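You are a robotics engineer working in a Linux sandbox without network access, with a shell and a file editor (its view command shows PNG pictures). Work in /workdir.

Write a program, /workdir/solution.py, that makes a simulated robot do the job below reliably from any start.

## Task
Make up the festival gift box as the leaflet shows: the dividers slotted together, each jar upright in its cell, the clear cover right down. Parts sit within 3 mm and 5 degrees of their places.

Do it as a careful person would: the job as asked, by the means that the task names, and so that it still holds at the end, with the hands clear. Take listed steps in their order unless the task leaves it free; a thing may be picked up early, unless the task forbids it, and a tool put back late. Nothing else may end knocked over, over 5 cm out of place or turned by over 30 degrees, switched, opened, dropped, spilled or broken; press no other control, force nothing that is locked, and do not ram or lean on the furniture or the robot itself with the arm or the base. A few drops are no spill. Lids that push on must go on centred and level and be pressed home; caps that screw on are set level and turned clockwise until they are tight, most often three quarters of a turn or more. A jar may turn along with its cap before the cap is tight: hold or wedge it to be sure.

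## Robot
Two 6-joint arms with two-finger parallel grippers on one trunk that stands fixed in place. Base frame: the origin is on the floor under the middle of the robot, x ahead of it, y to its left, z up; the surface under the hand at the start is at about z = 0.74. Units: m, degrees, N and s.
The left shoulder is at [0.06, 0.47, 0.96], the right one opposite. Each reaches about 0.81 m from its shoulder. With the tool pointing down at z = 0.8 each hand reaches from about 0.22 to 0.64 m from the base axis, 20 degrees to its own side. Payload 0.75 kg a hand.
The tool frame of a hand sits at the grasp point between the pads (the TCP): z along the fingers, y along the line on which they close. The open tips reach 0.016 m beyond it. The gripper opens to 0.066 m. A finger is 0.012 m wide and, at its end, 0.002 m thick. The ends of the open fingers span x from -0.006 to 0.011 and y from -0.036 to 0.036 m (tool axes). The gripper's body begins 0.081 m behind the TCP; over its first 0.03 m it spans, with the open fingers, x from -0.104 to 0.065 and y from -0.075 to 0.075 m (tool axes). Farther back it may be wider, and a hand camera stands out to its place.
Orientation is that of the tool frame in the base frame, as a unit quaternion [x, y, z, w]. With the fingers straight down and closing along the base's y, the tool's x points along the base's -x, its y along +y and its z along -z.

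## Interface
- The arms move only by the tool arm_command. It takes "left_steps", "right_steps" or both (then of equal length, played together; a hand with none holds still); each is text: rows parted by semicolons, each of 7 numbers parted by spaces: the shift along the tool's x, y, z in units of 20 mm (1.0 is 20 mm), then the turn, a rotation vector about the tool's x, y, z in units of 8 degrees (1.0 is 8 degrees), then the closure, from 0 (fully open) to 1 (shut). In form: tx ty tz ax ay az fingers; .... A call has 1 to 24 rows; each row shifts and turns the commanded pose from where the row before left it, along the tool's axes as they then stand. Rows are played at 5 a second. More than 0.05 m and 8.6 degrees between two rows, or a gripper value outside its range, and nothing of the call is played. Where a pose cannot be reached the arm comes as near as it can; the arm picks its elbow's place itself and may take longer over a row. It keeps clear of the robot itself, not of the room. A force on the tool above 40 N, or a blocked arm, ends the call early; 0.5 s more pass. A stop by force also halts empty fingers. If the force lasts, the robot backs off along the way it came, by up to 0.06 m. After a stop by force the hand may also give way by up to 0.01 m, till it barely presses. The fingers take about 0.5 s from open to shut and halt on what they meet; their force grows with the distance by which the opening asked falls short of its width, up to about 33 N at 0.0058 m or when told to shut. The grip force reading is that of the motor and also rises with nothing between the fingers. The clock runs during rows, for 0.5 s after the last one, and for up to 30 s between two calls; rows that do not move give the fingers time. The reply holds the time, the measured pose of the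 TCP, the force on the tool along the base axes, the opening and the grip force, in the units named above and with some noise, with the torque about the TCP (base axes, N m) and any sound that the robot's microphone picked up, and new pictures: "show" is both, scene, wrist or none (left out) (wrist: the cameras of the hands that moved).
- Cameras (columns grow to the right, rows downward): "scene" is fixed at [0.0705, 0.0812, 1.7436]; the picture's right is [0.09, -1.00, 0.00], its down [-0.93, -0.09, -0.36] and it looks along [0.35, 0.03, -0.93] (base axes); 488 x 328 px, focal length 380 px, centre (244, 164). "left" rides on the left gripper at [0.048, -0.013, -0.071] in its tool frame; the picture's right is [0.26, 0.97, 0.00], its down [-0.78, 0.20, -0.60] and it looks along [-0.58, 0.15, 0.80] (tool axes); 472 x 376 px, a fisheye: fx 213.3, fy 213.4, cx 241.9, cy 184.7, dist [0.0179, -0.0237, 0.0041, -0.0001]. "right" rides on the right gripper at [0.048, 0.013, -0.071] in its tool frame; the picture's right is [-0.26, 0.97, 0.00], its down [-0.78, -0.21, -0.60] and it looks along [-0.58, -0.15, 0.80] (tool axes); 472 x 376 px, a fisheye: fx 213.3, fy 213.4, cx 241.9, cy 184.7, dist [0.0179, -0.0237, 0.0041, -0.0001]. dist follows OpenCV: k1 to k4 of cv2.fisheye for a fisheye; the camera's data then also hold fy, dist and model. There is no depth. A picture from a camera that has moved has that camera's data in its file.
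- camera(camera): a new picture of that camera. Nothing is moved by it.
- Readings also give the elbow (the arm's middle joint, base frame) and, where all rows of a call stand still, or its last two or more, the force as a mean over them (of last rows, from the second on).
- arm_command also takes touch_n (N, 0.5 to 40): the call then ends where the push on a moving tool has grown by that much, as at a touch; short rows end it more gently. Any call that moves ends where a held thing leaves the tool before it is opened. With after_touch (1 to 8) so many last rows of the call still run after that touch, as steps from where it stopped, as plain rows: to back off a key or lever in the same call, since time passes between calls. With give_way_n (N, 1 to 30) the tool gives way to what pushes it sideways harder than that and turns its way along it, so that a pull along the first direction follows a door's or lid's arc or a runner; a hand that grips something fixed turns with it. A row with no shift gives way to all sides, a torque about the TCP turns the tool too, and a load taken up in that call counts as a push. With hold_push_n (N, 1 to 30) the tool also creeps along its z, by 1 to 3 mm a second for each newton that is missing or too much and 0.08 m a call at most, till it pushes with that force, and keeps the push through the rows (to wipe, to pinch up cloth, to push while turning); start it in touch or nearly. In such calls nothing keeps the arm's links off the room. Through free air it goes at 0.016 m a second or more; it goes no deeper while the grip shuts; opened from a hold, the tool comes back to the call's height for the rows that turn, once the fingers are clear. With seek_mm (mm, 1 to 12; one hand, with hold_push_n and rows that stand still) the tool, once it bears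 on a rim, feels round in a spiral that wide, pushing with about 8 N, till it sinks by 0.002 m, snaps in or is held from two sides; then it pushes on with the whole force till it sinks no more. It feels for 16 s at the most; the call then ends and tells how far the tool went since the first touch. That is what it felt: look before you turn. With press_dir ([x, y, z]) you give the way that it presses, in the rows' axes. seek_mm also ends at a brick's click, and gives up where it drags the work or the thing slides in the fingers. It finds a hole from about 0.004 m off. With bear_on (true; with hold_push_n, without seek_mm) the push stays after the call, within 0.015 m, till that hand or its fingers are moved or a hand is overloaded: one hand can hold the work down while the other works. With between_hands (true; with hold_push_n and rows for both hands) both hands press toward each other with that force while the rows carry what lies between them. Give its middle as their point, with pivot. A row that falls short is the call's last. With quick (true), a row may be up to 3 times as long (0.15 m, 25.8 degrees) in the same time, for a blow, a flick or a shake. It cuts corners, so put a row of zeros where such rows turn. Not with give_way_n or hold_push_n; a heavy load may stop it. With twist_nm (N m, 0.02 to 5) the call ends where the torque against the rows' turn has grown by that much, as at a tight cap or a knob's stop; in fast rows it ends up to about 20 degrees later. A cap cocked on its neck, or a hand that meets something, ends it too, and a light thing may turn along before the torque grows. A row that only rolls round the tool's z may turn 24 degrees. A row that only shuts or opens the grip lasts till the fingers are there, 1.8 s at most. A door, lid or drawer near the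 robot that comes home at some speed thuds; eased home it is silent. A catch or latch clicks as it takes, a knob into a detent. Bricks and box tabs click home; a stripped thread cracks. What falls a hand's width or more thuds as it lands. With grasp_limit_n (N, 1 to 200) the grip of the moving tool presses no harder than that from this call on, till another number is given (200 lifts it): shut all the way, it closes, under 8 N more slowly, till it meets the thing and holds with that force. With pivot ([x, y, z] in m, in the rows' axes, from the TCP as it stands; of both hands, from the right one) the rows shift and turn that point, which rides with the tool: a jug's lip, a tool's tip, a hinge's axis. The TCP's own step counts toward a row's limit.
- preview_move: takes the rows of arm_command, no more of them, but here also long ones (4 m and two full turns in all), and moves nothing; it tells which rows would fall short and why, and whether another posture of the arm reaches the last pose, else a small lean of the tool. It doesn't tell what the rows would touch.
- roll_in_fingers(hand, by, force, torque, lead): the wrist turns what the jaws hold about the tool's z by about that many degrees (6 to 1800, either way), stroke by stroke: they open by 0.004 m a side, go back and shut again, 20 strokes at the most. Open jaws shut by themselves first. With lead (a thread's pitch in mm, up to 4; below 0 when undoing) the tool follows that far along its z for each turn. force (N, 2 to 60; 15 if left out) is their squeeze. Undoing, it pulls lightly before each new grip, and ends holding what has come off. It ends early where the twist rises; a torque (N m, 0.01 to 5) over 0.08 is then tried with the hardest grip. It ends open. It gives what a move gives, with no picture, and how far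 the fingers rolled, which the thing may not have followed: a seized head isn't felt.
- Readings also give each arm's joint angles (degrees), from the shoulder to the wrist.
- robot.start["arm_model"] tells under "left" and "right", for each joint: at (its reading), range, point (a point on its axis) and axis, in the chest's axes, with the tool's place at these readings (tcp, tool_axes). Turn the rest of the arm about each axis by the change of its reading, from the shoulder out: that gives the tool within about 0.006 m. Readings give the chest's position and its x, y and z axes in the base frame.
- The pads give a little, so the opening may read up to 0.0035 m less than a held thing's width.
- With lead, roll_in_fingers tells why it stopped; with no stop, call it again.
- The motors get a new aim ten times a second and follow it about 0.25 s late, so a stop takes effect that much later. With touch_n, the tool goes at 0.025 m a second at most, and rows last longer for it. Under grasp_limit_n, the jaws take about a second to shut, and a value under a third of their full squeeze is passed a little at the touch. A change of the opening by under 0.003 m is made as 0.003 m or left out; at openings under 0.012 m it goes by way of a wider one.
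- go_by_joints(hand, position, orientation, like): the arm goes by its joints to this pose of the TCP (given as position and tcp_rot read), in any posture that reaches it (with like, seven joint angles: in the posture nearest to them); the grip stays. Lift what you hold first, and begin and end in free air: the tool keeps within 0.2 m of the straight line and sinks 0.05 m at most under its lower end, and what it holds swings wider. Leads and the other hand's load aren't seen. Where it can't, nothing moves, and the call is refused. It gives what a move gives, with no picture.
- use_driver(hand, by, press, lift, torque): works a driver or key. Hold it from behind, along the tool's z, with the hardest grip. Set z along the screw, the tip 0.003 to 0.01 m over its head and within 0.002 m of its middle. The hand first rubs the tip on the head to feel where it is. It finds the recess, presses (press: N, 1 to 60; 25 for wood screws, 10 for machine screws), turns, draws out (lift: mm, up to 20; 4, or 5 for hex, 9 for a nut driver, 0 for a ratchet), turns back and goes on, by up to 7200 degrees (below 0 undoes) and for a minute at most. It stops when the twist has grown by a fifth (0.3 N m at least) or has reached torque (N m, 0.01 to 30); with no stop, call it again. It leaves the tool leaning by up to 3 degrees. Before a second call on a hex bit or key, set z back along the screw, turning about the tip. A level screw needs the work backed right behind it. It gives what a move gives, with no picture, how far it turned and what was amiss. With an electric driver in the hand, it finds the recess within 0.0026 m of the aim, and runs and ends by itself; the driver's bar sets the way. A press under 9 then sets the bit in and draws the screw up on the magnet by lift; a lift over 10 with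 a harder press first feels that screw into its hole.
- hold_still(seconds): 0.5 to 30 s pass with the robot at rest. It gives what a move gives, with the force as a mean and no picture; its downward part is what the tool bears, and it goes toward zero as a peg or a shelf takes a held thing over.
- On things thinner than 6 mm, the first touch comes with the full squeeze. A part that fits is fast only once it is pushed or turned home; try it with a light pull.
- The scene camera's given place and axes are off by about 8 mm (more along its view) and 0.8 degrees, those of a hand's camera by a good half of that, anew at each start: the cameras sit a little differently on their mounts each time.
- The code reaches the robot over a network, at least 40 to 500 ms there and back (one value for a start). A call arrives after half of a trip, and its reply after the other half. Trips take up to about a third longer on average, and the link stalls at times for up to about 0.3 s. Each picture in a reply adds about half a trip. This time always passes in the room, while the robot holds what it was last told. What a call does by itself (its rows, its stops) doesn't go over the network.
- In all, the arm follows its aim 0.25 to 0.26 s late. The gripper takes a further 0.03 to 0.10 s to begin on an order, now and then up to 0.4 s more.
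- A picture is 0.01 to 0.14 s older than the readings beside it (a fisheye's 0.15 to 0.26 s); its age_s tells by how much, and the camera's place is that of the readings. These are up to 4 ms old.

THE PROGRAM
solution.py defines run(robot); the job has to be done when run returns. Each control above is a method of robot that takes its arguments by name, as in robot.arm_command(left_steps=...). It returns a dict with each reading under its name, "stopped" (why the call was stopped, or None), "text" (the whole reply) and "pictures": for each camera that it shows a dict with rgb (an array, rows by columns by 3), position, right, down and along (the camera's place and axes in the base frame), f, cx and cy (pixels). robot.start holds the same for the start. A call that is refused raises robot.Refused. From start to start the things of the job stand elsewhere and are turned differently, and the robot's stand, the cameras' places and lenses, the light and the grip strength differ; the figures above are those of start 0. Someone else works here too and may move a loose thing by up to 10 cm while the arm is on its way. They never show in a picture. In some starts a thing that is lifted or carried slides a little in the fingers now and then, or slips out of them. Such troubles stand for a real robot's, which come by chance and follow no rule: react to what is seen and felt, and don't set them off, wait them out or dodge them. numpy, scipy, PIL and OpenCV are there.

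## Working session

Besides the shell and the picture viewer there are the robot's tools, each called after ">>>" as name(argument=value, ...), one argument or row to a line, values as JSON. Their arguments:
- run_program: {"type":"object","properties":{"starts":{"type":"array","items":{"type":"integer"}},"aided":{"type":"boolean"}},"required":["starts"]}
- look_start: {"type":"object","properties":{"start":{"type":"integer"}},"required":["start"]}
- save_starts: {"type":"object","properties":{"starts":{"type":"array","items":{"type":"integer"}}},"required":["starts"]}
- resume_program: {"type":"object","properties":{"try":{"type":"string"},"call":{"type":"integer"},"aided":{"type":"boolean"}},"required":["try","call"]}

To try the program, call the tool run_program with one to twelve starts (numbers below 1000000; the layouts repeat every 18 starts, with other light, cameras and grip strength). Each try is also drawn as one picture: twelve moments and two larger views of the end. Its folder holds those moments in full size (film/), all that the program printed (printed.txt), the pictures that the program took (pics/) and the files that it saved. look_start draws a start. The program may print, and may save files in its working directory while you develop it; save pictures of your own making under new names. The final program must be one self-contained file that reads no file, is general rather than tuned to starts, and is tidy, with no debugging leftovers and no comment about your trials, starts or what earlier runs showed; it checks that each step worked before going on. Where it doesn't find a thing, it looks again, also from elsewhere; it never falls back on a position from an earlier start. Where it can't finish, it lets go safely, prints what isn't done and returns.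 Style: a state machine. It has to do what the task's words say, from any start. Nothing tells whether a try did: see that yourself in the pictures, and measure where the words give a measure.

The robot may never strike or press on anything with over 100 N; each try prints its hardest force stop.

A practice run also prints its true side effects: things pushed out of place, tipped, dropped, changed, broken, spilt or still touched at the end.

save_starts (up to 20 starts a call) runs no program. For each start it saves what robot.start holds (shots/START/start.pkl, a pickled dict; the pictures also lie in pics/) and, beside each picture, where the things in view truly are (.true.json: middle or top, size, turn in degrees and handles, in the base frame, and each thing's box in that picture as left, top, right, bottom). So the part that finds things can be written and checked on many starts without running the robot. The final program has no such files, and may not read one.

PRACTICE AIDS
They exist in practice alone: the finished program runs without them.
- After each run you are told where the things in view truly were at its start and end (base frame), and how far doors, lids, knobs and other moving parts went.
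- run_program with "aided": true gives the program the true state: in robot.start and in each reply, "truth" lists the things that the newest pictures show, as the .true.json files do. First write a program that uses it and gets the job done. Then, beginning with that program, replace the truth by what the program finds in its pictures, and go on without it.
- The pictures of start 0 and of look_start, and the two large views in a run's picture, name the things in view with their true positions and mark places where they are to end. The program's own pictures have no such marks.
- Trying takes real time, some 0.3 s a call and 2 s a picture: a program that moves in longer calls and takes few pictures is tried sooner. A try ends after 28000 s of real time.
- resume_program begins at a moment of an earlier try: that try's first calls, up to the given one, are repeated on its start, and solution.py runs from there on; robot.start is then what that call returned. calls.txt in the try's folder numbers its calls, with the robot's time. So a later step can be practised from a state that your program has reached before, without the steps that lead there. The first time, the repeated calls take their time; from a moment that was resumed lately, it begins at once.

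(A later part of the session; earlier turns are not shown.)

>>> run_program(
  starts=[1,9,14,17,20,21,33,34],
  aided=true,
)

```text
start 1: the program ran to its end; ended at 384 s after 228 calls; force stops 0; side effects: none; picture: runs/018_start1/film.png
truly, at the start (base frame, m): gift box middle [0.469, 0.044, 0.757], turned -90.0 degrees; card divider middle [0.285, -0.179, 0.764], turned -103.0 degrees; card divider middle [0.319, -0.186, 0.764], turned -103.0 degrees; card divider middle [0.353, -0.194, 0.764], turned -103.0 degrees; card divider middle [0.387, -0.202, 0.764], turned -103.0 degrees; aloo sev jar middle [0.421, 0.275, 0.77], turned -115.0 degrees; ratlami sev jar middle [0.489, 0.344, 0.77], turned -78.0 degrees; aloo sev jar middle [0.353, 0.343, 0.77], turned -91.0 degrees; ratlami sev jar middle [0.353, 0.207, 0.77], turned -104.0 degrees; gathiya jar middle [0.489, 0.208, 0.77], turned -67.0 degrees; ratlami sev jar middle [0.489, 0.276, 0.77], turned -80.0 degrees; aloo sev jar middle [0.353, 0.275, 0.77], turned -93.0 degrees; ratlami sev jar middle [0.421, 0.207, 0.77], turned -106.0 degrees; aloo sev jar middle [0.421, 0.343, 0.77], turned -69.0 degrees; clear cover middle [0.502, -0.228, 0.789], turned -103.0 degrees; jar tray middle [0.421, 0.275, 0.746], turned -90.0 degrees
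truly, at the end (base frame, m): gift box middle [0.355, 0.044, 0.757], turned -84.0 degrees; card divider middle [0.352, 0.07, 0.759], turned -174.0 degrees; card divider middle [0.358, 0.017, 0.759], turned -174.0 degrees; card divider middle [0.329, 0.041, 0.759], turned -84.0 degrees; card divider middle [0.381, 0.046, 0.759], turned -84.0 degrees; aloo sev jar middle [0.421, 0.275, 0.77], turned -115.0 degrees; ratlami sev jar middle [0.489, 0.344, 0.77], turned -78.0 degrees; aloo sev jar middle [0.353, 0.343, 0.77], turned -91.0 degrees; ratlami sev jar middle [0.353, 0.207, 0.77], turned -104.0 degrees; gathiya jar middle [0.489, 0.208, 0.77], turned -67.0 degrees; ratlami sev jar middle [0.489, 0.276, 0.77], turned -80.0 degrees; aloo sev jar middle [0.353, 0.275, 0.77], turned -93.0 degrees; ratlami sev jar middle [0.421, 0.207, 0.77], turned -106.0 degrees; aloo sev jar middle [0.421, 0.343, 0.77], turned -69.0 degrees; clear cover middle [0.504, -0.229, 0.789], turned -102.0 degrees; divider board middle [0.429, -0.213, 0.749], turned -103.0 degrees
Not done: the pink jar is not in its place in cell (0, 0); the orange jar is not in its place in cell (0, -1); the orange jar is not in its place in cell (1, 0); the orange jar is not in its place in cell (-1, 0); the orange jar is not in its place in cell (0, 1); the blue jar is not in its place in cell (1, -1); the blue jar is not in its place in cell (-1, -1); the blue jar is not in its place in cell (1, 1); the blue jar is not in its place in cell (-1, 1); the cover is not right down
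real 572 cpu 42

start 9: the program ran to its end; ended at 365 s after 202 calls; force stops 0; side effects: none; picture: runs/018_start9/film.png
truly, at the start (base frame, m): gift box middle [0.533, 0.061, 0.757], turned -85.0 degrees; card divider middle [0.336, -0.229, 0.764], turned -81.0 degrees; card divider middle [0.37, -0.224, 0.764], turned -81.0 degrees; card divider middle [0.405, -0.218, 0.764], turned -81.0 degrees; card divider middle [0.44, -0.213, 0.764], turned -81.0 degrees; aloo sev jar middle [0.438, 0.299, 0.77], turned -109.0 degrees; ratlami sev jar middle [0.499, 0.374, 0.77], turned -72.0 degrees; aloo sev jar middle [0.363, 0.36, 0.77], turned -85.0 degrees; ratlami sev jar middle [0.378, 0.225, 0.77], turned -98.0 degrees; gathiya jar middle [0.513, 0.239, 0.77], turned -61.0 degrees; ratlami sev jar middle [0.506, 0.306, 0.77], turned -74.0 degrees; aloo sev jar middle [0.37, 0.292, 0.77], turned -87.0 degrees; ratlami sev jar middle [0.445, 0.232, 0.77], turned -100.0 degrees; aloo sev jar middle [0.431, 0.367, 0.77], turned -63.0 degrees; clear cover middle [0.556, -0.195, 0.789], turned -81.0 degrees; divider board middle [0.484, -0.206, 0.749], turned -81.0 degrees
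truly, at the end (base frame, m): 
Not done: the pink jar is not in its place in cell (0, 0); the orange jar is not in its place in cell (0, -1); the orange jar is not in its place in cell (1, 0); the orange jar is not in its place in cell (-1, 0); the orange jar is not in its place in cell (0, 1); the blue jar is not in its place in cell (1, -1); the blue jar is not in its place in cell (-1, -1); the blue jar is not in its place in cell (1, 1); the blue jar is not in its place in cell (-1, 1); the cover is not right down
real 532 cpu 44

start 14: the program ran to its end; ended at 485 s after 308 calls; force stops 0; side effects: none; picture: runs/018_start14/film.png
truly, at the start (base frame, m): gift box middle [0.493, 0.009, 0.757], turned -91.0 degrees; card divider middle [0.268, -0.236, 0.764], turned -86.0 degrees; card divider middle [0.302, -0.233, 0.764], turned -86.0 degrees; card divider middle [0.337, -0.231, 0.764], turned -86.0 degrees; card divider middle [0.372, -0.228, 0.764], turned -86.0 degrees; aloo sev jar middle [0.402, 0.293, 0.77], turned -115.0 degrees; ratlami sev jar middle [0.471, 0.361, 0.77], turned -78.0 degrees; aloo sev jar middle [0.335, 0.361, 0.77], turned -91.0 degrees; ratlami sev jar middle [0.334, 0.225, 0.77], turned -104.0 degrees; gathiya jar middle [0.469, 0.213, 0.77], turned -82.0 degrees; ratlami sev jar middle [0.47, 0.293, 0.77], turned -80.0 degrees; aloo sev jar middle [0.334, 0.293, 0.77], turned -93.0 degrees; ratlami sev jar middle [0.402, 0.225, 0.77], turned -106.0 degrees; aloo sev jar middle [0.403, 0.361, 0.77], turned -69.0 degrees; clear cover middle [0.54, -0.306, 0.787], turned 88.0 degrees; jar tray middle [0.402, 0.293, 0.746], turned -90.0 degrees
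truly, at the end (base frame, m): 
Setback: the divider was not right down
Setback: the divider does not enter its groove
Not done: the pink jar is not in its place in cell (0, 0); the orange jar is not in its place in cell (0, -1); the orange jar is not in its place in cell (1, 0); the orange jar is not in its place in cell (-1, 0); the orange jar is not in its place in cell (0, 1); the blue jar is not in its place in cell (1, -1); the blue jar is not in its place in cell (-1, -1); the blue jar is not in its place in cell (1, 1); the blue jar is not in its place in cell (-1, 1); the cover is not right down
real 700 cpu 50

start 17: the program ran to its end; ended at 395 s after 209 calls; force stops 0; side effects: none; picture: runs/018_start17/film.png
truly, at the start (base frame, m): gift box middle [0.514, 0.08, 0.757], turned -5.0 degrees; card divider middle [0.331, -0.16, 0.764], turned -90.0 degrees; card divider middle [0.366, -0.16, 0.764], turned -90.0 degrees; card divider middle [0.401, -0.16, 0.764], turned -90.0 degrees; card divider middle [0.436, -0.16, 0.764], turned -90.0 degrees; aloo sev jar middle [0.465, 0.334, 0.77], turned -109.0 degrees; ratlami sev jar middle [0.525, 0.409, 0.77], turned -72.0 degrees; aloo sev jar middle [0.39, 0.394, 0.77], turned -85.0 degrees; ratlami sev jar middle [0.405, 0.258, 0.77], turned -98.0 degrees; gathiya jar middle [0.54, 0.274, 0.77], turned -61.0 degrees; ratlami sev jar middle [0.533, 0.341, 0.77], turned -74.0 degrees; aloo sev jar middle [0.397, 0.326, 0.77], turned -87.0 degrees; ratlami sev jar middle [0.473, 0.266, 0.77], turned -100.0 degrees; aloo sev jar middle [0.457, 0.401, 0.77], turned -63.0 degrees; clear cover middle [0.554, -0.16, 0.789], turned -90.0 degrees; divider board middle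 [0.481, -0.16, 0.749], turned -90.0 degrees
truly, at the end (base frame, m): gift box middle [0.431, 0.077, 0.757], turned -2.0 degrees; card divider middle [0.431, 0.103, 0.759], turned -2.0 degrees; card divider middle [0.43, 0.05, 0.759], turned 178.0 degrees; card divider middle [0.404, 0.078, 0.759], turned -91.0 degrees; card divider middle [0.457, 0.076, 0.759], turned -92.0 degrees; aloo sev jar middle [0.465, 0.334, 0.77], turned -109.0 degrees; ratlami sev jar middle [0.525, 0.409, 0.77], turned -72.0 degrees; aloo sev jar middle [0.39, 0.394, 0.77], turned -85.0 degrees; ratlami sev jar middle [0.405, 0.258, 0.77], turned -98.0 degrees; gathiya jar middle [0.54, 0.274, 0.77], turned -61.0 degrees; ratlami sev jar middle [0.533, 0.341, 0.77], turned -74.0 degrees; aloo sev jar middle [0.397, 0.326, 0.77], turned -87.0 degrees; ratlami sev jar middle [0.473, 0.266, 0.77], turned -100.0 degrees; aloo sev jar middle [0.457, 0.401, 0.77], turned -63.0 degrees; clear cover middle [0.554, -0.161, 0.789], turned -89.0 degrees; divider board middle [0.476, -0.162, 0.749], turned -90.0 degrees
Not done: the pink jar is not in its place in cell (0, 0); the orange jar is not in its place in cell (0, -1); the orange jar is not in its place in cell (1, 0); the orange jar is not in its place in cell (-1, 0); the orange jar is not in its place in cell (0, 1); the blue jar is not in its place in cell (1, -1); the blue jar is not in its place in cell (-1, -1); the blue jar is not in its place in cell (1, 1); the blue jar is not in its place in cell (-1, 1); the cover is not right down
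real 581 cpu 46

start 20: the program ran to its end; ended at 318 s after 207 calls; force stops 0; side effects: none; picture: runs/018_start20/film.png
truly, at the start (base frame, m): gift box middle [0.484, 0.145, 0.757], turned 1.0 degrees; card divider middle [0.278, -0.116, 0.764], turned -89.0 degrees; card divider middle [0.313, -0.116, 0.764], turned -89.0 degrees; card divider middle [0.348, -0.115, 0.764], turned -89.0 degrees; card divider middle [0.383, -0.115, 0.764], turned -89.0 degrees; aloo sev jar middle [0.402, 0.383, 0.77], turned -114.0 degrees; ratlami sev jar middle [0.469, 0.453, 0.77], turned -77.0 degrees; aloo sev jar middle [0.333, 0.45, 0.77], turned -90.0 degrees; ratlami sev jar middle [0.336, 0.314, 0.77], turned -103.0 degrees; gathiya jar middle [0.472, 0.317, 0.77], turned -66.0 degrees; ratlami sev jar middle [0.47, 0.385, 0.77], turned -79.0 degrees; aloo sev jar middle [0.334, 0.382, 0.77], turned -92.0 degrees; ratlami sev jar middle [0.404, 0.315, 0.77], turned -105.0 degrees; aloo sev jar middle [0.401, 0.451, 0.77], turned -68.0 degrees; clear cover middle [0.519, -0.199, 0.788], turned -169.0 degrees; divider board middle [0.428, -0.114, 0.749], turned -89.0 degrees
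truly, at the end (base frame, m): gift box middle [0.352, 0.095, 0.757], turned 1.0 degrees; card divider middle [0.352, 0.121, 0.759], turned 1.0 degrees; card divider middle [0.352, 0.068, 0.759], turned 1.0 degrees; card divider middle [0.326, 0.094, 0.759], turned -89.0 degrees; card divider middle [0.378, 0.095, 0.759], turned -89.0 degrees; aloo sev jar middle [0.402, 0.383, 0.77], turned -114.0 degrees; ratlami sev jar middle [0.469, 0.453, 0.77], turned -77.0 degrees; aloo sev jar middle [0.333, 0.45, 0.77], turned -90.0 degrees; ratlami sev jar middle [0.336, 0.314, 0.77], turned -103.0 degrees; gathiya jar middle [0.472, 0.317, 0.77], turned -66.0 degrees; ratlami sev jar middle [0.47, 0.385, 0.77], turned -79.0 degrees; aloo sev jar middle [0.334, 0.382, 0.77], turned -92.0 degrees; ratlami sev jar middle [0.404, 0.315, 0.77], turned -105.0 degrees; aloo sev jar middle [0.401, 0.451, 0.77], turned -68.0 degrees; clear cover middle [0.52, -0.199, 0.788], turned -169.0 degrees; divider board middle [0.429, -0.114, 0.749], turned -89.0 degrees
Setback: the divider has slid out of its groove
Not done: the pink jar is not in its place in cell (0, 0); the orange jar is not in its place in cell (0, -1); the orange jar is not in its place in cell (1, 0); the orange jar is not in its place in cell (-1, 0); the orange jar is not in its place in cell (0, 1); the blue jar is not in its place in cell (1, -1); the blue jar is not in its place in cell (-1, -1); the blue jar is not in its place in cell (1, 1); the blue jar is not in its place in cell (-1, 1); the cover is not right down
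real 481 cpu 40

start 21: the program ran to its end; ended at 293 s after 188 calls; force stops 0; side effects: none; picture: runs/018_start21/film.png
truly, at the start (base frame, m): gift box middle [0.463, 0.083, 0.757], turned -92.0 degrees; card divider middle [0.283, -0.185, 0.764], turned -82.0 degrees; card divider middle [0.318, -0.18, 0.764], turned -82.0 degrees; card divider middle [0.353, -0.175, 0.764], turned -82.0 degrees; card divider middle [0.387, -0.171, 0.764], turned -82.0 degrees; aloo sev jar middle [0.389, 0.345, 0.77], turned -106.0 degrees; ratlami sev jar middle [0.445, 0.423, 0.77], turned -69.0 degrees; aloo sev jar middle [0.311, 0.401, 0.77], turned -82.0 degrees; ratlami sev jar middle [0.333, 0.267, 0.77], turned -95.0 degrees; gathiya jar middle [0.467, 0.289, 0.77], turned -58.0 degrees; ratlami sev jar middle [0.456, 0.356, 0.77], turned -71.0 degrees; aloo sev jar middle [0.322, 0.334, 0.77], turned -84.0 degrees; ratlami sev jar middle [0.4, 0.278, 0.77], turned -97.0 degrees; aloo sev jar middle [0.378, 0.412, 0.77], turned -60.0 degrees; clear cover middle [0.504, -0.154, 0.789], turned -82.0 degrees; divider board middle [0.432, -0.164, 0.749], turned -82.0 degrees
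truly, at the end (base frame, m): 
Not done: the pink jar is not in its place in cell (0, 0); the orange jar is not in its place in cell (0, -1); the orange jar is not in its place in cell (1, 0); the orange jar is not in its place in cell (-1, 0); the orange jar is not in its place in cell (0, 1); the blue jar is not in its place in cell (1, -1); the blue jar is not in its place in cell (-1, -1); the blue jar is not in its place in cell (1, 1); the blue jar is not in its place in cell (-1, 1); the cover is not right down
real 435 cpu 42

start 33: the program ran to its end; ended at 402 s after 263 calls; force stops 0; side effects: none; picture: runs/018_start33/film.png
truly, at the start (base frame, m): gift box middle [0.517, 0.046, 0.757], turned -86.0 degrees; card divider middle [0.335, -0.219, 0.764], turned -95.0 degrees; card divider middle [0.37, -0.222, 0.764], turned -95.0 degrees; card divider middle [0.404, -0.224, 0.764], turned -95.0 degrees; card divider middle [0.439, -0.227, 0.764], turned -95.0 degrees; aloo sev jar middle [0.466, 0.291, 0.77], turned -118.0 degrees; ratlami sev jar middle [0.538, 0.355, 0.77], turned -81.0 degrees; aloo sev jar middle [0.402, 0.363, 0.77], turned -94.0 degrees; ratlami sev jar middle [0.394, 0.227, 0.77], turned -107.0 degrees; gathiya jar middle [0.53, 0.219, 0.77], turned -70.0 degrees; ratlami sev jar middle [0.534, 0.287, 0.77], turned -83.0 degrees; aloo sev jar middle [0.398, 0.295, 0.77], turned -96.0 degrees; ratlami sev jar middle [0.462, 0.223, 0.77], turned -109.0 degrees; aloo sev jar middle [0.47, 0.359, 0.77], turned -72.0 degrees; clear cover middle [0.557, -0.236, 0.789], turned -95.0 degrees; jar tray middle [0.466, 0.291, 0.746], turned -93.0 degrees
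truly, at the end (base frame, m): 
Setback: the divider has slid out of its groove
Setback: the divider does not enter its groove
Not done: the pink jar is not in its place in cell (0, 0); the orange jar is not in its place in cell (0, -1); the orange jar is not in its place in cell (1, 0); the orange jar is not in its place in cell (-1, 0); the orange jar is not in its place in cell (0, 1); the blue jar is not in its place in cell (1, -1); the blue jar is not in its place in cell (-1, -1); the blue jar is not in its place in cell (1, 1); the blue jar is not in its place in cell (-1, 1); the cover is not right down
real 623 cpu 49

start 34: the program ran to its end; ended at 315 s after 195 calls; force stops 0; side effects: none; picture: runs/018_start34/film.png
truly, at the start (base frame, m): gift box middle [0.495, 0.09, 0.757], turned -21.0 degrees; card divider middle [0.277, -0.181, 0.764], turned -86.0 degrees; card divider middle [0.312, -0.179, 0.764], turned -86.0 degrees; card divider middle [0.347, -0.176, 0.764], turned -86.0 degrees; card divider middle [0.382, -0.174, 0.764], turned -86.0 degrees; aloo sev jar middle [0.389, 0.353, 0.77], turned -113.0 degrees; ratlami sev jar middle [0.455, 0.422, 0.77], turned -76.0 degrees; aloo sev jar middle [0.319, 0.419, 0.77], turned -89.0 degrees; ratlami sev jar middle [0.323, 0.283, 0.77], turned -102.0 degrees; gathiya jar middle [0.459, 0.287, 0.77], turned -65.0 degrees; ratlami sev jar middle [0.457, 0.354, 0.77], turned -78.0 degrees; aloo sev jar middle [0.321, 0.351, 0.77], turned -91.0 degrees; ratlami sev jar middle [0.391, 0.285, 0.77], turned -104.0 degrees; aloo sev jar middle [0.387, 0.421, 0.77], turned -67.0 degrees; clear cover middle [0.525, -0.238, 0.788], turned 90.0 degrees; divider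 board middle [0.427, -0.171, 0.749], turned -86.0 degrees
truly, at the end (base frame, m): 
Not done: the pink jar is not in its place in cell (0, 0); the orange jar is not in its place in cell (0, -1); the orange jar is not in its place in cell (1, 0); the orange jar is not in its place in cell (-1, 0); the orange jar is not in its place in cell (0, 1); the blue jar is not in its place in cell (1, -1); the blue jar is not in its place in cell (-1, -1); the blue jar is not in its place in cell (1, 1); the blue jar is not in its place in cell (-1, 1); the cover is not right down
real 470 cpu 39
```

```bash
cd /workdir && ls && wc -l src/*.py && cat d2.py && python3 d2.py 018 27 rev
```

```text
a1.py
base0.py
build.py
c1.py
crop.py
d1.py
d2.py
dbg.py
dv.py
e1.py
f1.py
g1.pkl
g1.py
g2.pkl
g2.py
g3.py
g4.py
k1.py
k2.py
k3.py
k4.py
kin.py
lg.py
lib.py
m1.py
mont.py
only_div.py
ov.py
pics
runs
sheet.py
shots
skip.py
solution.py
src
start0
t1.py
t2.py
t3.py
t4.py
t5.py
test_putback.py
v
vis0.py
z1.py
   74 src/10_geometry.py
  316 src/20_view.py
   35 src/25_plan.py
  222 src/30_things.py
  226 src/40_arm.py
  108 src/50_scene.py
  754 src/60_job.py
 1735 total
import re,glob,sys,numpy as np
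# dip statistics: d2.py glob
A0=[];A1=[]
for f in sorted(glob.glob('runs/%s_start*/log.txt'%sys.argv[1])):
    st=None; last=None; phase=0
    for l in open(f):
        w=l.split()
        if len(w)<3: continue
        if w[2]=='state': st=w[3]; phase=0
        if st!='seat_divider': continue
        if w[2]=='move':
            A=re.findall(r'\[([^\]]*)\]',l); last=(' C ' in l, np.array(A[1].split(),float),np.array(A[2].split(),float))
        if w[2]=='offset' and last and last[0] and phase<2:
            o=np.array(re.findall(r'\[([^\]]*)\]',l)[0].split(),float)
            p,y=np.radians(o[4]),np.radians(o[5])
            c=[(o[0],o[1]-81.5*y,o[2]+81.5*p),(o[0],o[1]+81.5*y,o[2]-81.5*p)][phase^int(len(sys.argv)>3)]
            (A0,A1)[phase].append(c); phase+= c[2]<float(sys.argv[2])
for A in (A0,A1):
    A=np.array(A); ok=A[:,2]<float(sys.argv[2]); print(len(A),'ok %.2f'%ok.mean(),'along ok %.2f±%.2f'%(A[ok,0].mean(),A[ok,0].std()),'fail %.2f±%.2f'%(A[~ok,0].mean(),A[~ok,0].std()),'aside ok %.2f±%.2f'%(A[ok,1].mean(),A[ok,1].std()),'fail %.2f±%.2f'%(A[~ok,1].mean(),A[~ok,1].std()))
    print('  heights',np.histogram(A[:,2],np.arange(20,34))[0])
52 ok 0.69 along ok -1.10±0.82 fail -0.23±1.24 aside ok 0.09±0.64 fail -0.99±1.01
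  heights [ 1  0  7  7  9  2 10  5  3  2  5  1  0]
52 ok 0.63 along ok 0.22±0.85 fail 0.48±0.57 aside ok -0.06±0.58 fail -0.41±0.95
  heights [ 1  2  5  9  5  8  3  6 10  2  1  0  0]
```

```bash
cd /workdir && cat src/60_job.py
```

```text
# ---------------------------------------------------------------- the job

TRAVEL_Z = TABLE_Z + 135 * MM
PITCH = 2 * GROOVE_AT
DEPTH = RIM - FLOOR
WALL_MIDDLE = (WALL_IN + WALL_OUT) / 2
PAD = np.array([3.0, 0.0, 0.0]) * MM
CELLS = ([("pink", (0, 0))] + [("orange", cell) for cell in ((0, -1), (1, 0), (-1, 0), (0, 1))]
         + [("blue", cell) for cell in ((1, -1), (-1, -1), (1, 1), (-1, 1))])
DIVIDER_GRIP = np.array([-PITCH, 0, HEIGHT]) * MM
BOW = UP * BOW_TOP * MM


def apart(a, b):
    """The level distance (mm) between two poses."""
    return np.linalg.norm(a[:2, 3] - b[:2, 3]) / MM


def rectangle(place, half):
    """Points round a level rectangle."""
    t = np.linspace(-1, 1, 25)
    edges = np.vstack([np.c_[t, t * 0 + s] for s in (-1, 1)] + [np.c_[t * 0 + s, t] for s in (-1, 1)])
    return apply(place, np.c_[edges * half * MM, np.zeros(len(edges))])


def gap(place, points):
    """How far (mm) the points stay from the plinth of a box in that place."""
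    return np.abs(apply(inv(place), points)[:, :2]).max(1).min() / MM - PLINTH


def between(a, b, share):
    return flat(*(a[:3, 3] + share * (b[:3, 3] - a[:3, 3])), yaw_of(a) + share * wrap(yaw_of(b) - yaw_of(a)))


def grasp(point, heading, lean, depth):
    """The tool's pose with the fingertips that many mm under a point, and the pads astride it."""
    rotation = hand_down(heading, lean)
    tips = rotation @ (PAD + [0, 0, 16 * MM])
    return pose(point - tips + rotation[:, 2] * depth * MM / np.cos(lean), rotation)


def divider_seat(number):
    """Where a divider belongs in the box: 0 and 1 with their slots up, 2 and 3 across them."""
    return flat(0, 0, 0, number // 2 * 90 * DEG) @ pose(np.array([0, GROOVE_AT * (1 - number % 2 * 2), FLOOR]) * MM)


def lid_seat(number):
    """Where a jar's lid belongs in the box, turned to a diagonal, where the fingers have room."""
    return flat(*np.r_[np.array(CELLS[number][1]) * PITCH, FLOOR + JAR_HEIGHT] * MM, 45 * DEG)


COVER_SEAT = pose(UP * PLINTH_TOP * MM)


def rack_place(number):
    return flat(RACK[number] * MM, 0, BOARD_TOP * MM, 90 * DEG)


def by_corners(near, far):
    """A divider's pose in its seat's frame from its lower corners: near (along, aside, up), far (aside, up); mm."""
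    rotation = rot(UP * (far[0] - near[1]) / LENGTH) @ rot([0, (near[2] - far[1]) / LENGTH, 0])
    return pose((np.array(near) - [LENGTH / 2, 0, 0]) * MM, rotation) @ pose((LENGTH / 2 * MM, 0, 0))


def shifts(t, points):
    """How far (mm) the pose shifts these points (mm)."""
    return apply(t, np.array(points) * MM) / MM - points


DIVIDER_CORNERS = [(-LENGTH / 2, 0, 0), (LENGTH / 2, 0, 0)]
JAR_ENDS = [(0, 0, 0), (0, 0, -JAR_HEIGHT)]
COVER_CORNERS = [(x, y, 0) for x in (-COVER_HALF, COVER_HALF) for y in (-COVER_HALF, COVER_HALF)]


class Load:
    """A part for a hand: its model, its seat in the box, the covariance of its slips and the state that seats it.

    `held` is its pose in the tool's frame; a `watcher` is the other hand, looking on."""

    def __init__(self, arm, model, seat, slip, state, number=None, watcher=None):
        self.arm, self.model, self.seat, self.slip, self.state = arm, model, seat, slip, state
        self.number, self.watcher = number, watcher
        self.held = self.origin = self.width = self.rack = None
        self.setbacks = 0


class Job:
    """Each state is a method that returns the next one, or raises Trouble."""

    def __init__(self, robot):
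        self.arms = self.left, self.right = Arm(robot, "left"), Arm(robot, "right")
        self.start = robot.start
        self.scene = Scene(self.arms, ["box", "board"])
        self.racked = dict.fromkeys(range(4))  # place in the rack: slots up?
        self.seated = []  # the dividers that are right down
        self.unchecked = None  # the divider or cover that was let go at the box and is not yet seen to be down
        self.jars = []  # (paint, top of the lid) of the jars outside the box
        self.filled = {}  # cell: top of the lid in the box
        self.centrings = [0] * len(CELLS)
        self.inspected = self.covered = False
        self.box = self.tray = self.cover = self.load = None
        self.busy = self.left  # the arm that last went for a thing
        self.pulls = 0
        self.models = {}

    def progress(self):
        return len(self.seated) + len(self.filled) + self.covered

    def off_centre(self, number):
        return np.linalg.norm((self.filled[number] - lid_seat(number)[:3, 3])[:2]) / MM

    def undone(self):
        missing = [f"divider {k + 1} is not seated" for k in range(4) if k not in self.seated]
        for k, (paint, cell) in enumerate(CELLS):
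            if k not in self.filled or self.off_centre(k) > 3:
                missing.append(f"the {paint} jar is not in its place in cell {cell}")
        return missing + ([] if self.covered else ["the cover is not right down"])

    # ---- moving about

    def travel(self, arm, target, within=None):
        """Up, across and down to the target."""
        here, load = arm.tool(), self.load
        height = TRAVEL_Z + (25 * MM if load and load.arm is arm and isinstance(load.model, Cover) else 0)
        stops = [arm.within_reach(raised(t, (height - t[2, 3]) / MM)) for t in (here, target)
                 if t[2, 3] < height - 8 * MM and apart(here, target) > 15] + [target]
        arm.reach(*stops, within=within) if within else arm.move(*stops)

    def other(self, arm):
        return self.left if arm is self.right else self.right

    def make_room(self, arm, place, room=330):
        """Parks the other hand if it is within that many mm of the place."""
        if apart(self.other(arm).tool(), place) < room:
            self.park(self.other(arm))

    def park(self, arm):
        position = np.array([0.27, 0.75 * arm.shoulder[1], 0.98])
        target = pose(position, hand_down(arm.azimuth(position)))
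        if arm.miss(target) > 40:
            arm.opening = OPEN
            self.travel(arm, target)

    @staticmethod
    def vantage(arm, point, distance, turn, least, ahead=14):
        """The tool's pose that has the point that many mm from the camera and degrees ahead of the fingers."""
        for lean in np.arange(least * DEG, MOST_LEAN + 10 * DEG, 2 * DEG):
            rotation = hand_down(arm.azimuth(point) + turn * DEG, lean)
            ray = rotation @ [-np.sin(ahead * DEG), 0, np.cos(ahead * DEG)]
            target = pose(point - ray * distance * MM - rotation @ arm.mount[:3, 3], rotation)
            target[2, 3] = max(target[2, 3], TRAVEL_Z - 5 * MM)
            if arm.stretch(target) < REACH:
                break
        return arm.within_reach(target)

    def look(self, arm, point, distance, turn=0, lean=6):
        """A picture of the point from that many mm away, with the hand turned and leant by that many degrees."""
        target = self.vantage(arm, point, distance, turn, lean)
        self.make_room(arm, target)
        self.travel(arm, target)
        return arm.view()

    def post(self, arm):
        """Puts the idle hand where it sees the box from the side."""
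        target = self.vantage(arm, raised(self.box, 25)[:3, 3], 330, 10 * np.sign(arm.shoulder[1]), 32, 22)
        if arm.miss(target) > 25:
            arm.opening = OPEN
            self.travel(arm, target)

    def nearer(self, point):
        return min(self.arms, key=lambda arm: np.linalg.norm(point - arm.shoulder))

    @staticmethod
    def lean_for(arm, places, point, height):
        """The lean with which a hand, headed along their x, reaches that point of these places and that much higher."""
        return max(3 * DEG, *(arm.lean_for(apply(t, point) + UP * height * MM, yaw_of(t)) for t in places))

    def divider_hand(self, source, seat):
        """The lean and the arm that suit carrying a divider between these places, and the places as it faces them."""
        options = []
        for arm in self.arms:
            places = [arm.facing(source), arm.facing(seat)]
            options.append((self.lean_for(arm, places, DIVIDER_GRIP, 50), arm, places))
        return min(options, key=lambda option: option[0])

    # ---- seeing

    def model(self, blocks):
        key = repr(blocks)
        if key not in self.models:
            self.models[key] = Solid(blocks)
        return self.models[key]

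    def contents(self):
        """Blocks without paint for what stands in the box."""
        blocks = []
        for number in self.seated:
            ends = np.array([(-LENGTH, -THICKNESS, 0), (LENGTH, THICKNESS, 2 * HEIGHT)]) / 2
            blocks.append((*(apply(divider_seat(number), ends * MM) / MM).round(2), ""))
        for number in self.filled:
            top = lid_seat(number)[:3, 3] / MM
            blocks += [(top - [a, b, JAR_HEIGHT], top + [a, b, 1], "") for a, b in ((23, 10), (10, 23), (19, 19))]
        return blocks

    def box_solid(self):
        return self.model(box_blocks() + self.contents())

    def see_box(self, view):
        lids = [(CELLS[number][0], point) for number, point in self.filled.items()]
        place = self.scene.sight(view, "box", Packed(self.box_solid(), lids), search_box, 0.25)
        if place is not None:
            self.box = place = camera_of(view) @ place
        return place

    def see_board(self, view):
        place = self.scene.sight(view, "board", self.model(board_blocks(self.racked)), search_board, 0.4)
        return None if place is None else camera_of(view) @ place

    @staticmethod
    def fit(view, model, guess, covariance, least):
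        """The fit of a thing that is about where it is guessed (in the camera's frame), or None."""
        fit = best_fit(view, model, guess, covariance, reaches_for(view, guess, covariance, 60), 4)
        note("see", view, fit)
        return fit if fit.share > least and fit.support > 12 else None

    def see(self, view, model, guess, covariance, least):
        return self.see_best(view, model, [guess], covariance, least)

    def see_best(self, view, model, guesses, covariance, least):
        """The pose that the picture supports best among fits from these guesses, or None."""
        fits = [self.fit(view, model, inv(camera_of(view)) @ guess, covariance, least) for guess in guesses]
        fit = max(filter(None, fits), key=lambda fit: fit.support - fit.surprise, default=None)
        return None if fit is None else camera_of(view) @ fit.pose

    def see_cover(self, view):
        guesses = [search_cover(view, camera_of(view), height) for height in (BOARD_TOP, RIM + 10)]
        cover = self.see_best(view, Cover(), [t for t in guesses if t is not None], spread(8, 8, 8, 3, 3, 4), 0.45)
        self.cover = self.cover if cover is None else cover

    def see_packed(self, view, numbers):
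        """Where the lids of the jars in these cells are in the box; those that are not seen are left out."""
        box, lids = self.see_box(view), {}
        for k in numbers if box is not None else ():
            lid = self.see(view, Lid(CELLS[k][0]), box @ lid_seat(k), spread(2, 2, 0.5, 0.5, 0.5, 0.1), 0.3)
            if lid is not None:
                lids[k] = (inv(box) @ lid)[:3, 3]
        return lids

    def packed_lids(self):
        return [apply(self.scene.where("box"), point) for point in self.filled.values()]

    def see_jars(self, view):
        for paint, point in search_lids(view, camera_of(view), TRAY_FLOOR + JAR_HEIGHT):
            if all(np.linalg.norm(point - lid) > 30 * MM for lid in self.packed_lids()):
                lid = self.see(view, Lid(paint), pose(point), spread(4, 4, 3, 1, 1, 0.1), 0.3)
                if lid is not None:
                    self.forget_jar(lid[:3, 3])
                    self.jars.append((paint, lid[:3, 3]))

    def forget_jar(self, point):
        self.jars = [jar for jar in self.jars if np.linalg.norm(jar[1] - point) > 35 * MM]

    def see_all(self, view):
        self.see_box(view)
        self.see_board(view)
        self.see_jars(view)
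        self.see_cover(view)

    def search(self, what, found, near=None):
        """Looks from one place after another until found() holds."""
        points = ([] if near is None else [near]) + [np.array([0.44, y, TABLE_Z]) for y in (0.33, 0.08, -0.1, -0.28)]
        for turn in (0, 35, -35):
            for point in points:
                if found():
                    return
                self.see_all(self.look(self.nearer(point), point, 280, turn))
        if not found():
            raise Missing(f"cannot find {what}")

    # ---- handling

    def pick(self, load, place, hold, see, opening, force, widths):
        """Comes down on a thing in steps, with see(view, place) telling anew where it is, and grips it."""
        arm = self.busy = load.arm
        self.make_room(arm, place)
        self.make_room(arm, self.box, 120 if load.watcher else 330)
        arm.opening = opening
        for height, within in ((70, 5), (28, 3), (0, 1.3)):
            target = raised(place @ hold, height)
            self.travel(arm, target, within) if height else arm.reach(target, within=within, step=12)
            place = see(arm.view(), place)
            if place is None or arm.miss(raised(place @ hold, height)) > 4 + height / 2:
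                raise Trouble("a thing is not where it was")
        arm.grip(0, grasp_limit_n=force)
        note("grip", arm.width)
        if not widths[0] < arm.width < widths[1]:
            raise Trouble("the grip missed")
        load.origin, load.width, load.held = arm.tool(), arm.width, inv(arm.tool()) @ place
        load.held[1, 3] -= apply(load.held, hold[:3, 3])[1]
        self.load = load

    def goal(self, offset):
        """The tool's pose that brings the load to that offset from its seat."""
        return self.box @ self.load.seat @ offset @ inv(self.load.held)

    def offset(self):
        return inv(self.box @ self.load.seat) @ self.load.arm.tool() @ self.load.held

    def watch(self):
        """Looks at the box and the load; returns the load's offset from its seat."""
        load = self.load
        views = [arm.view() for arm in (load.watcher, load.arm) if arm]
        boxes = [self.see_box(view) for view in views]
        if any(box is None for box in boxes):
            raise Trouble("the box is not where it was")
        tool, covariance = load.arm.tool(views[-1].q), load.slip
        for view, box in zip(views, boxes):
            box = inv(camera_of(view)) @ box
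            to_camera = box @ inv(self.box) @ tool
            model = Screened(load.model, self.box_solid(), box) if load.watcher else load.model
            fit = self.fit(view, model, to_camera @ load.held, covariance, 0.4)
            if fit is None and view is views[0]:
                covariance = 9 * covariance
                fit = self.fit(view, model, to_camera @ load.held, covariance, 0.27)
            if fit is not None:
                load.held = inv(to_camera) @ fit.pose
                covariance = np.linalg.inv(np.linalg.inv(covariance) + fit.info)
< truncated lines 330-453 >
...elf.box) @ seat,
                    spread(1.5, 0.3, 2, 0.5, 1.5, 0.3, about=DIVIDER_GRIP), self.seat_divider, number, self.other(arm))
        return load, place, grasp(DIVIDER_GRIP, 0, lean + 8 * DEG, 13)

    def fetch_divider(self):
        slots_up = len(self.seated) < 2
        rack = next((k for k, kind in self.racked.items() if kind in (None, slots_up)), None)
        if rack is None:
            self.racked = dict.fromkeys(range(4))
            raise Trouble("no divider of the right kind is in sight")
        self.racked[rack] = self.racked.pop(rack)  # If this one fails, the others come first.
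        board = self.scene.where("board")
        load, place, hold = self.divider_load(board @ rack_place(rack))
        on_board, load.rack = inv(board) @ place, rack

        def see(view, _):
            board = self.see_board(view)
            if board is not None and self.racked[rack] is None:
                gold, broken = top_edge(view, inv(camera_of(view)) @ board @ on_board)
                note("edge", gold, broken)
                if gold > 0.3:
                    self.racked[rack] = broken > 0.25
                else:
                    del self.racked[rack]
            return board @ on_board if board is not None and self.racked.get(rack) == slots_up else None

        self.pick(load, place, hold, see, 20, 200, (1, 4.5))
        del self.racked[rack]
        self.scene.loosen("board", 3)
        load.arm.rise(22, free=False)
        return self.seat_divider

    def seat_divider(self):
        """Dips one lower corner into its groove, then the other, and lowers the divider."""
        load = self.load
        self.hover(by_corners((0, 0, DEPTH + 35), (0, DEPTH + 35)), 5)
        self.hover(by_corners((-0.7, 0, DEPTH + 14), (0, DEPTH + 8)), 1.5)
        for end in (1, 0):
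            for aside in (0, 0, 0.7, -0.7, 0):
                over, under = ([by_corners((0.2, aside, DEPTH + up), (0, DEPTH - 7)) for up in (3, -6)],
                               [by_corners((-0.8, aside, DEPTH + 10 + up), (aside, DEPTH + up)) for up in (3, -5.5)])[end]
                load.arm.reach(self.goal(over), within=0.8, step=6, free=end == 1)
                along, _, height = shifts(self.nudge(under), DIVIDER_CORNERS)[end]
                if along < -2.6:
                    raise Trouble("the divider has slid out of its groove")
                if height < DEPTH - 3:
                    break
            else:
                raise Trouble("the divider does not enter its groove")
        for height in (HEIGHT / 2 + 3, HEIGHT / 2 - 6, 0.5):
            along, aside, _ = self.offset()[:3, 3] / MM
            along, aside = along - np.clip(along + 0.5, -0.4, 1.5), aside - np.clip(aside / 2, -0.5, 0.5)
            highest = shifts(self.nudge(pose(np.array([along, aside, height]) * MM)), DIVIDER_CORNERS)[:, 2].max()
            if highest > DEPTH - 1:
                raise Trouble("the divider rests on the rim")
            if highest > height + 6:
                break  # It binds in the hand; between open fingers it slides down its grooves.
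        self.unchecked = load
        self.release(14)
        return self.check_divider

    def see_divider(self, view, load):
        """The offset from its seat of a divider in the box, which is right down or caught on the slots or the rim."""
        if self.see_box(view) is None:
            return None
        heights = ((0, 0), (HEIGHT / 2, HEIGHT / 2), (5, DEPTH), (DEPTH, 5), (DEPTH, DEPTH))
        guesses = [self.box @ load.seat @ by_corners((0, 0, near), (0, far)) for near, far in heights]
        model = Screened(load.model, self.box_solid(), inv(camera_of(view)) @ self.box)
        place = self.see_best(view, model, guesses, spread(1, 0.35, 3, 0.4, 2, 0.25), 0.27)
        return None if place is None else inv(self.box @ load.seat) @ place

    def check_divider(self):
        """Takes the divider up again unless it is seen to be right down."""
        load = self.unchecked
        self.post(load.watcher)
        for turn in (None, 0, 25, -25):
            view = load.watcher.view() if turn is None else self.look(load.watcher, self.box[:3, 3], 230, turn, 30)
            offset = self.see_divider(view, load)
            note("placed", None if offset is None else shifts(offset, DIVIDER_CORNERS).ravel())
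            if offset is not None and shifts(offset, DIVIDER_CORNERS)[:, 2].max() < 4:
                self.seated.append(load.number)
                self.unchecked = None
                return self.next_part
            if offset is not None and turn is not None:
                break
        else:
            raise Trouble("the divider is not seen in the box")
        self.post(load.watcher)
        load, place, hold = self.divider_load(self.box @ load.seat @ offset)
        in_box = inv(self.box) @ place
        self.pick(load, place, hold, lambda view, _: None if self.see_box(view) is None else self.box @ in_box,
                  20, 200, (1, 4.5))
        raise Trouble("the divider was not right down")

    def jar_load(self, number, point, turns):
        """The jar for that cell as a load, its place as the hand faces it, and the hand's pose on it."""
        others = np.array([jar[1] for jar in self.jars] + self.packed_lids() + [(9, 9, 9)])
        others = others[np.linalg.norm(others - point, axis=1) > JAR_RADIUS * MM]
        options = []
        for arm in self.arms:
            seat = arm.facing(self.box @ lid_seat(number), 90 * DEG)
            for yaw in turns(arm, seat):
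                place = flat(*point, yaw)
                fingers = apply(place, np.array([(0, 36, 0), (0, -36, 0)]) * MM)
                room = np.linalg.norm((others[:, None] - fingers)[..., :2], axis=-1).min() / MM - JAR_RADIUS
                lean = self.lean_for(arm, [place, seat], 0 * UP, 60)
                cost = lean + 0.05 * abs(wrap(yaw - yaw_of(seat))) + max(0, 14 - room) * 3 * DEG
                options.append((cost, lean, arm, place, seat))
        _, lean, arm, place, seat = min(options, key=lambda option: option[0])
        load = Load(arm, Lid(CELLS[number][0]), inv(self.box) @ seat, spread(2, 0.6, 2, 0.6, 2, 0.1), self.seat_jar,
                    number)
        return load, place, grasp(0 * UP, 0, lean, 18)

    def pick_jar(self, load, place, hold):
        def see(view, place):
            guesses = [place] + [pose(point) for paint, point in search_lids(view, camera_of(view), TRAY_FLOOR + JAR_HEIGHT)
                                 if paint == load.model.paint and apart(pose(point), place) < 25]
            lid = self.see_best(view, load.model, guesses, spread(5, 5, 3, 0.7, 0.7, 0.1), 0.3)
            return None if lid is None else flat(*lid[:3, 3], yaw_of(place))

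        self.pick(load, place, hold, see, 62, 22, (40, 47))

    def fetch_jar(self):
        number = next(k for k in range(len(CELLS)) if k not in self.filled)
        paint = CELLS[number][0]
        self.search(f"a jar with a {paint} lid", lambda: any(jar[0] == paint for jar in self.jars), self.tray.mean(0))
        seat = self.box @ lid_seat(number)
        point = min((jar[1] for jar in self.jars if jar[0] == paint), key=lambda point: apart(pose(point), seat))
        self.forget_jar(point)
        self.pick_jar(*self.jar_load(number, point, lambda arm, _: arm.azimuth(point) + np.arange(-90, 91, 10) * DEG))
        self.load.arm.rise(15, free=False)
        return self.seat_jar

    def seat_jar(self):
        self.hover(pose(UP * (JAR_HEIGHT + 14) * MM), 5)
        self.hover(pose(UP * (DEPTH + 6) * MM), 1.0)
        if self.nudge(pose(UP * (DEPTH - 12) * MM))[2, 3] > (DEPTH - 5) * MM:
            raise Trouble("the jar does not enter its cell")
        return self.set_jar_down

    def set_jar_down(self):
        load = self.load
        for _ in range(5):
            load.arm.reach(self.goal(pose(UP * 3 * MM)), within=0.9, step=8)
            off = shifts(self.nudge(pose(-UP * 0.7 * MM)), JAR_ENDS)
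            if off[0, 2] < 1.3 and np.linalg.norm(off[:, :2], axis=1).max() < 1.4:
                break
        point = (load.seat @ self.offset())[:3, 3]
        lids = self.see_packed(self.release(60).view(), [load.number])
        self.filled[load.number] = lids.get(load.number, point)
        self.inspected = False
        note("placed", (self.filled[load.number] - load.seat[:3, 3]) / MM, load.number in lids)
        return self.next_part

    def astray(self):
        """A cell whose jar is worth setting nearer to the middle; the one that was set last is held to a finer limit."""
        for k in self.filled:
            limit = 2 + 0.2 * self.centrings[k] if k == list(self.filled)[-1] and not self.inspected else 2.7
            if self.off_centre(k) > limit and self.centrings[k] < 5:
                return k
        return None

    def centre_jar(self):
        number = self.astray()
        self.centrings[number] += 1
        point = apply(self.box, self.filled[number])
        self.pick_jar(*self.jar_load(number, point, lambda _, seat: [yaw_of(seat)]))
        del self.filled[number]
        self.load.arm.rise(3, free=False)
        self.watch()
        return self.set_jar_down

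    def inspect(self):
        """Measures all the jars in the box from several sides."""
        seen = {k: [] for k in self.filled}
        point = raised(self.box, JAR_HEIGHT)[:3, 3]
        for count, turn in enumerate((30, -30, 0, 60, -60)):
            if count < 2 or not all(seen.values()):
                for k, lid in self.see_packed(self.look(self.nearer(point), point, 200, turn), seen).items():
                    seen[k].append(lid)
        self.filled = {k: np.mean(lids, 0) for k, lids in seen.items() if lids}
        note("inspect", np.array([(self.filled[k] - lid_seat(k)[:3, 3])[:2] / MM for k in self.filled]).round(1).ravel())
        if len(self.filled) < len(CELLS):
            raise Trouble("a jar does not stand in its cell")
        self.inspected = True
        return self.next_part

    def fetch_cover(self):
        self.search("the cover", lambda: self.cover is not None, self.scene.where("board")[:3, 3])
        turn = flat(0, 0, 0, 45 * DEG)
        arm = self.nearer(self.cover[:3, 3])
        places = [arm.facing(t @ turn, 90 * DEG) for t in (self.cover, self.box @ COVER_SEAT)]
        lean = self.lean_for(arm, places, BOW, 70)
        place, seat = (t @ inv(turn) for t in places)
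        self.cover = None

        def see(view, place):
            return self.see(view, Cover(), place, spread(6, 6, 4, 2, 2, 3), 0.45)

        load = Load(arm, Cover(), inv(self.box) @ seat, spread(2, 2, 3, 2, 2, 2), self.seat_cover)
        self.pick(load, place, grasp(BOW, 45 * DEG, lean + 3 * DEG, 19), see, OPEN, 200, (33, 45))
        arm.rise(40, free=False)
        return self.seat_cover

    def seat_cover(self):
        self.hover(pose(UP * (JAR_HEIGHT + 25) * MM), 5)
        self.hover(pose(UP * (RIM + 4) * MM), 0.9)
        for height in (RIM - 12, 8, -1.5):
            for _ in range(3):
                if shifts(self.nudge(pose(UP * height * MM)), COVER_CORNERS)[:, 2].max() < max(height + 4, 2):
                    break
            else:
                raise Trouble("the cover does not go down")
        self.unchecked = self.load
        self.release(OPEN)
        return self.check_cover

    def check_cover(self):
        load, cover = self.unchecked, None
        for turn in (None, 35, -35):
            view = load.arm.view() if turn is None else self.look(load.arm, apply(self.box, BOW / 2), 250, turn)
            if self.see_box(view) is None:
                continue
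            guesses = [raised(self.box @ load.seat, height) for height in (0, RIM / 2, RIM)]
            cover = self.see_best(view, load.model, guesses, spread(3, 3, 4, 3, 3, 2), 0.45)
            if cover is not None:
                off = shifts(inv(self.box @ load.seat) @ cover, COVER_CORNERS)
                note("placed", off.ravel())
                if off[:, 2].mean() < 2.5 and off[:, 2].max() < 4:
                    self.covered, self.unchecked = True, None
                    return self.next_part
        self.cover, self.unchecked = cover, None
        raise Trouble("the cover is not seen to be right down")

    def finish(self):
        for arm in self.arms:
            self.park(arm)

    def holding(self):
        load = self.load
        return load is not None and load.arm.width > 1 and abs(load.arm.width - load.width) < 1 + 0.1 * load.width

    @staticmethod
    def let_go(arm):
        arm.grip(max(arm.opening, min(arm.width + 12, OPEN)))
        arm.rise(np.clip((TRAVEL_Z - arm.tool()[2, 3]) / MM, 5, 45), free=False)
        arm.opening = OPEN

    def put_back(self):
        """Sets the load down where it was taken from."""
        load = self.load
        self.make_room(load.arm, load.origin)
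        self.travel(load.arm, raised(load.origin, 25), 2)
        load.arm.reach(raised(load.origin, 1), within=1.0, step=8, free=False)
        self.release(min(load.width + 15, OPEN))
        if load.rack is not None:
            self.racked[load.rack] = load.number < 2
        self.see_all(self.look(load.arm, load.origin[:3, 3] * [1, 1, 0] + UP * TABLE_Z, 260))
        return self.pull_box

    def recover(self):
        """After a setback: goes on with the load if the hand still has it, else lets go and looks about."""
        load = self.load
        if self.holding():
            load.arm.rise(max(10, (TRAVEL_Z - load.arm.tool()[2, 3]) / MM), free=False)
            load.setbacks += 1
            return load.state if load.setbacks < 4 else self.put_back
        self.load, arm = None, self.busy
        under = arm.tool()[:3, 3] * [1, 1, 0] + UP * TABLE_Z
        self.let_go(arm)
        self.see_all(self.look(arm, under, 260))
        if load is not None:
            note("DROPPED")
            for turn in (40, -40):
                self.see_all(self.look(load.arm, under, 260, turn))
            if load.rack is not None and gap(self.box, under[None]) < 0:
                self.unchecked = load
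            elif load.rack is not None:
                self.racked[load.rack] = None
        return self.survey if self.tray is None else self.pull_box

    def give_up(self):
        if self.holding():
            self.put_back()
        self.let_go(self.busy)
        return self.finish


def run(robot):
    job = Job(robot)
    state, setbacks = job.survey, [0] * 15
    while state:
        note("state", state.__name__)
        try:
            state = state()
        except (Trouble, robot.Refused, np.linalg.LinAlgError) as trouble:
            print("Setback:", trouble)
            note("TROUBLE", str(trouble))
            setbacks[job.progress()] += getattr(trouble, "weight", 1)
            count = setbacks[job.progress()]
            state = job.recover if count < 10 else job.give_up if count < 16 else None
    print("Not done: " + "; ".join(job.undone()) if job.undone() else "The gift box is made up.")
```

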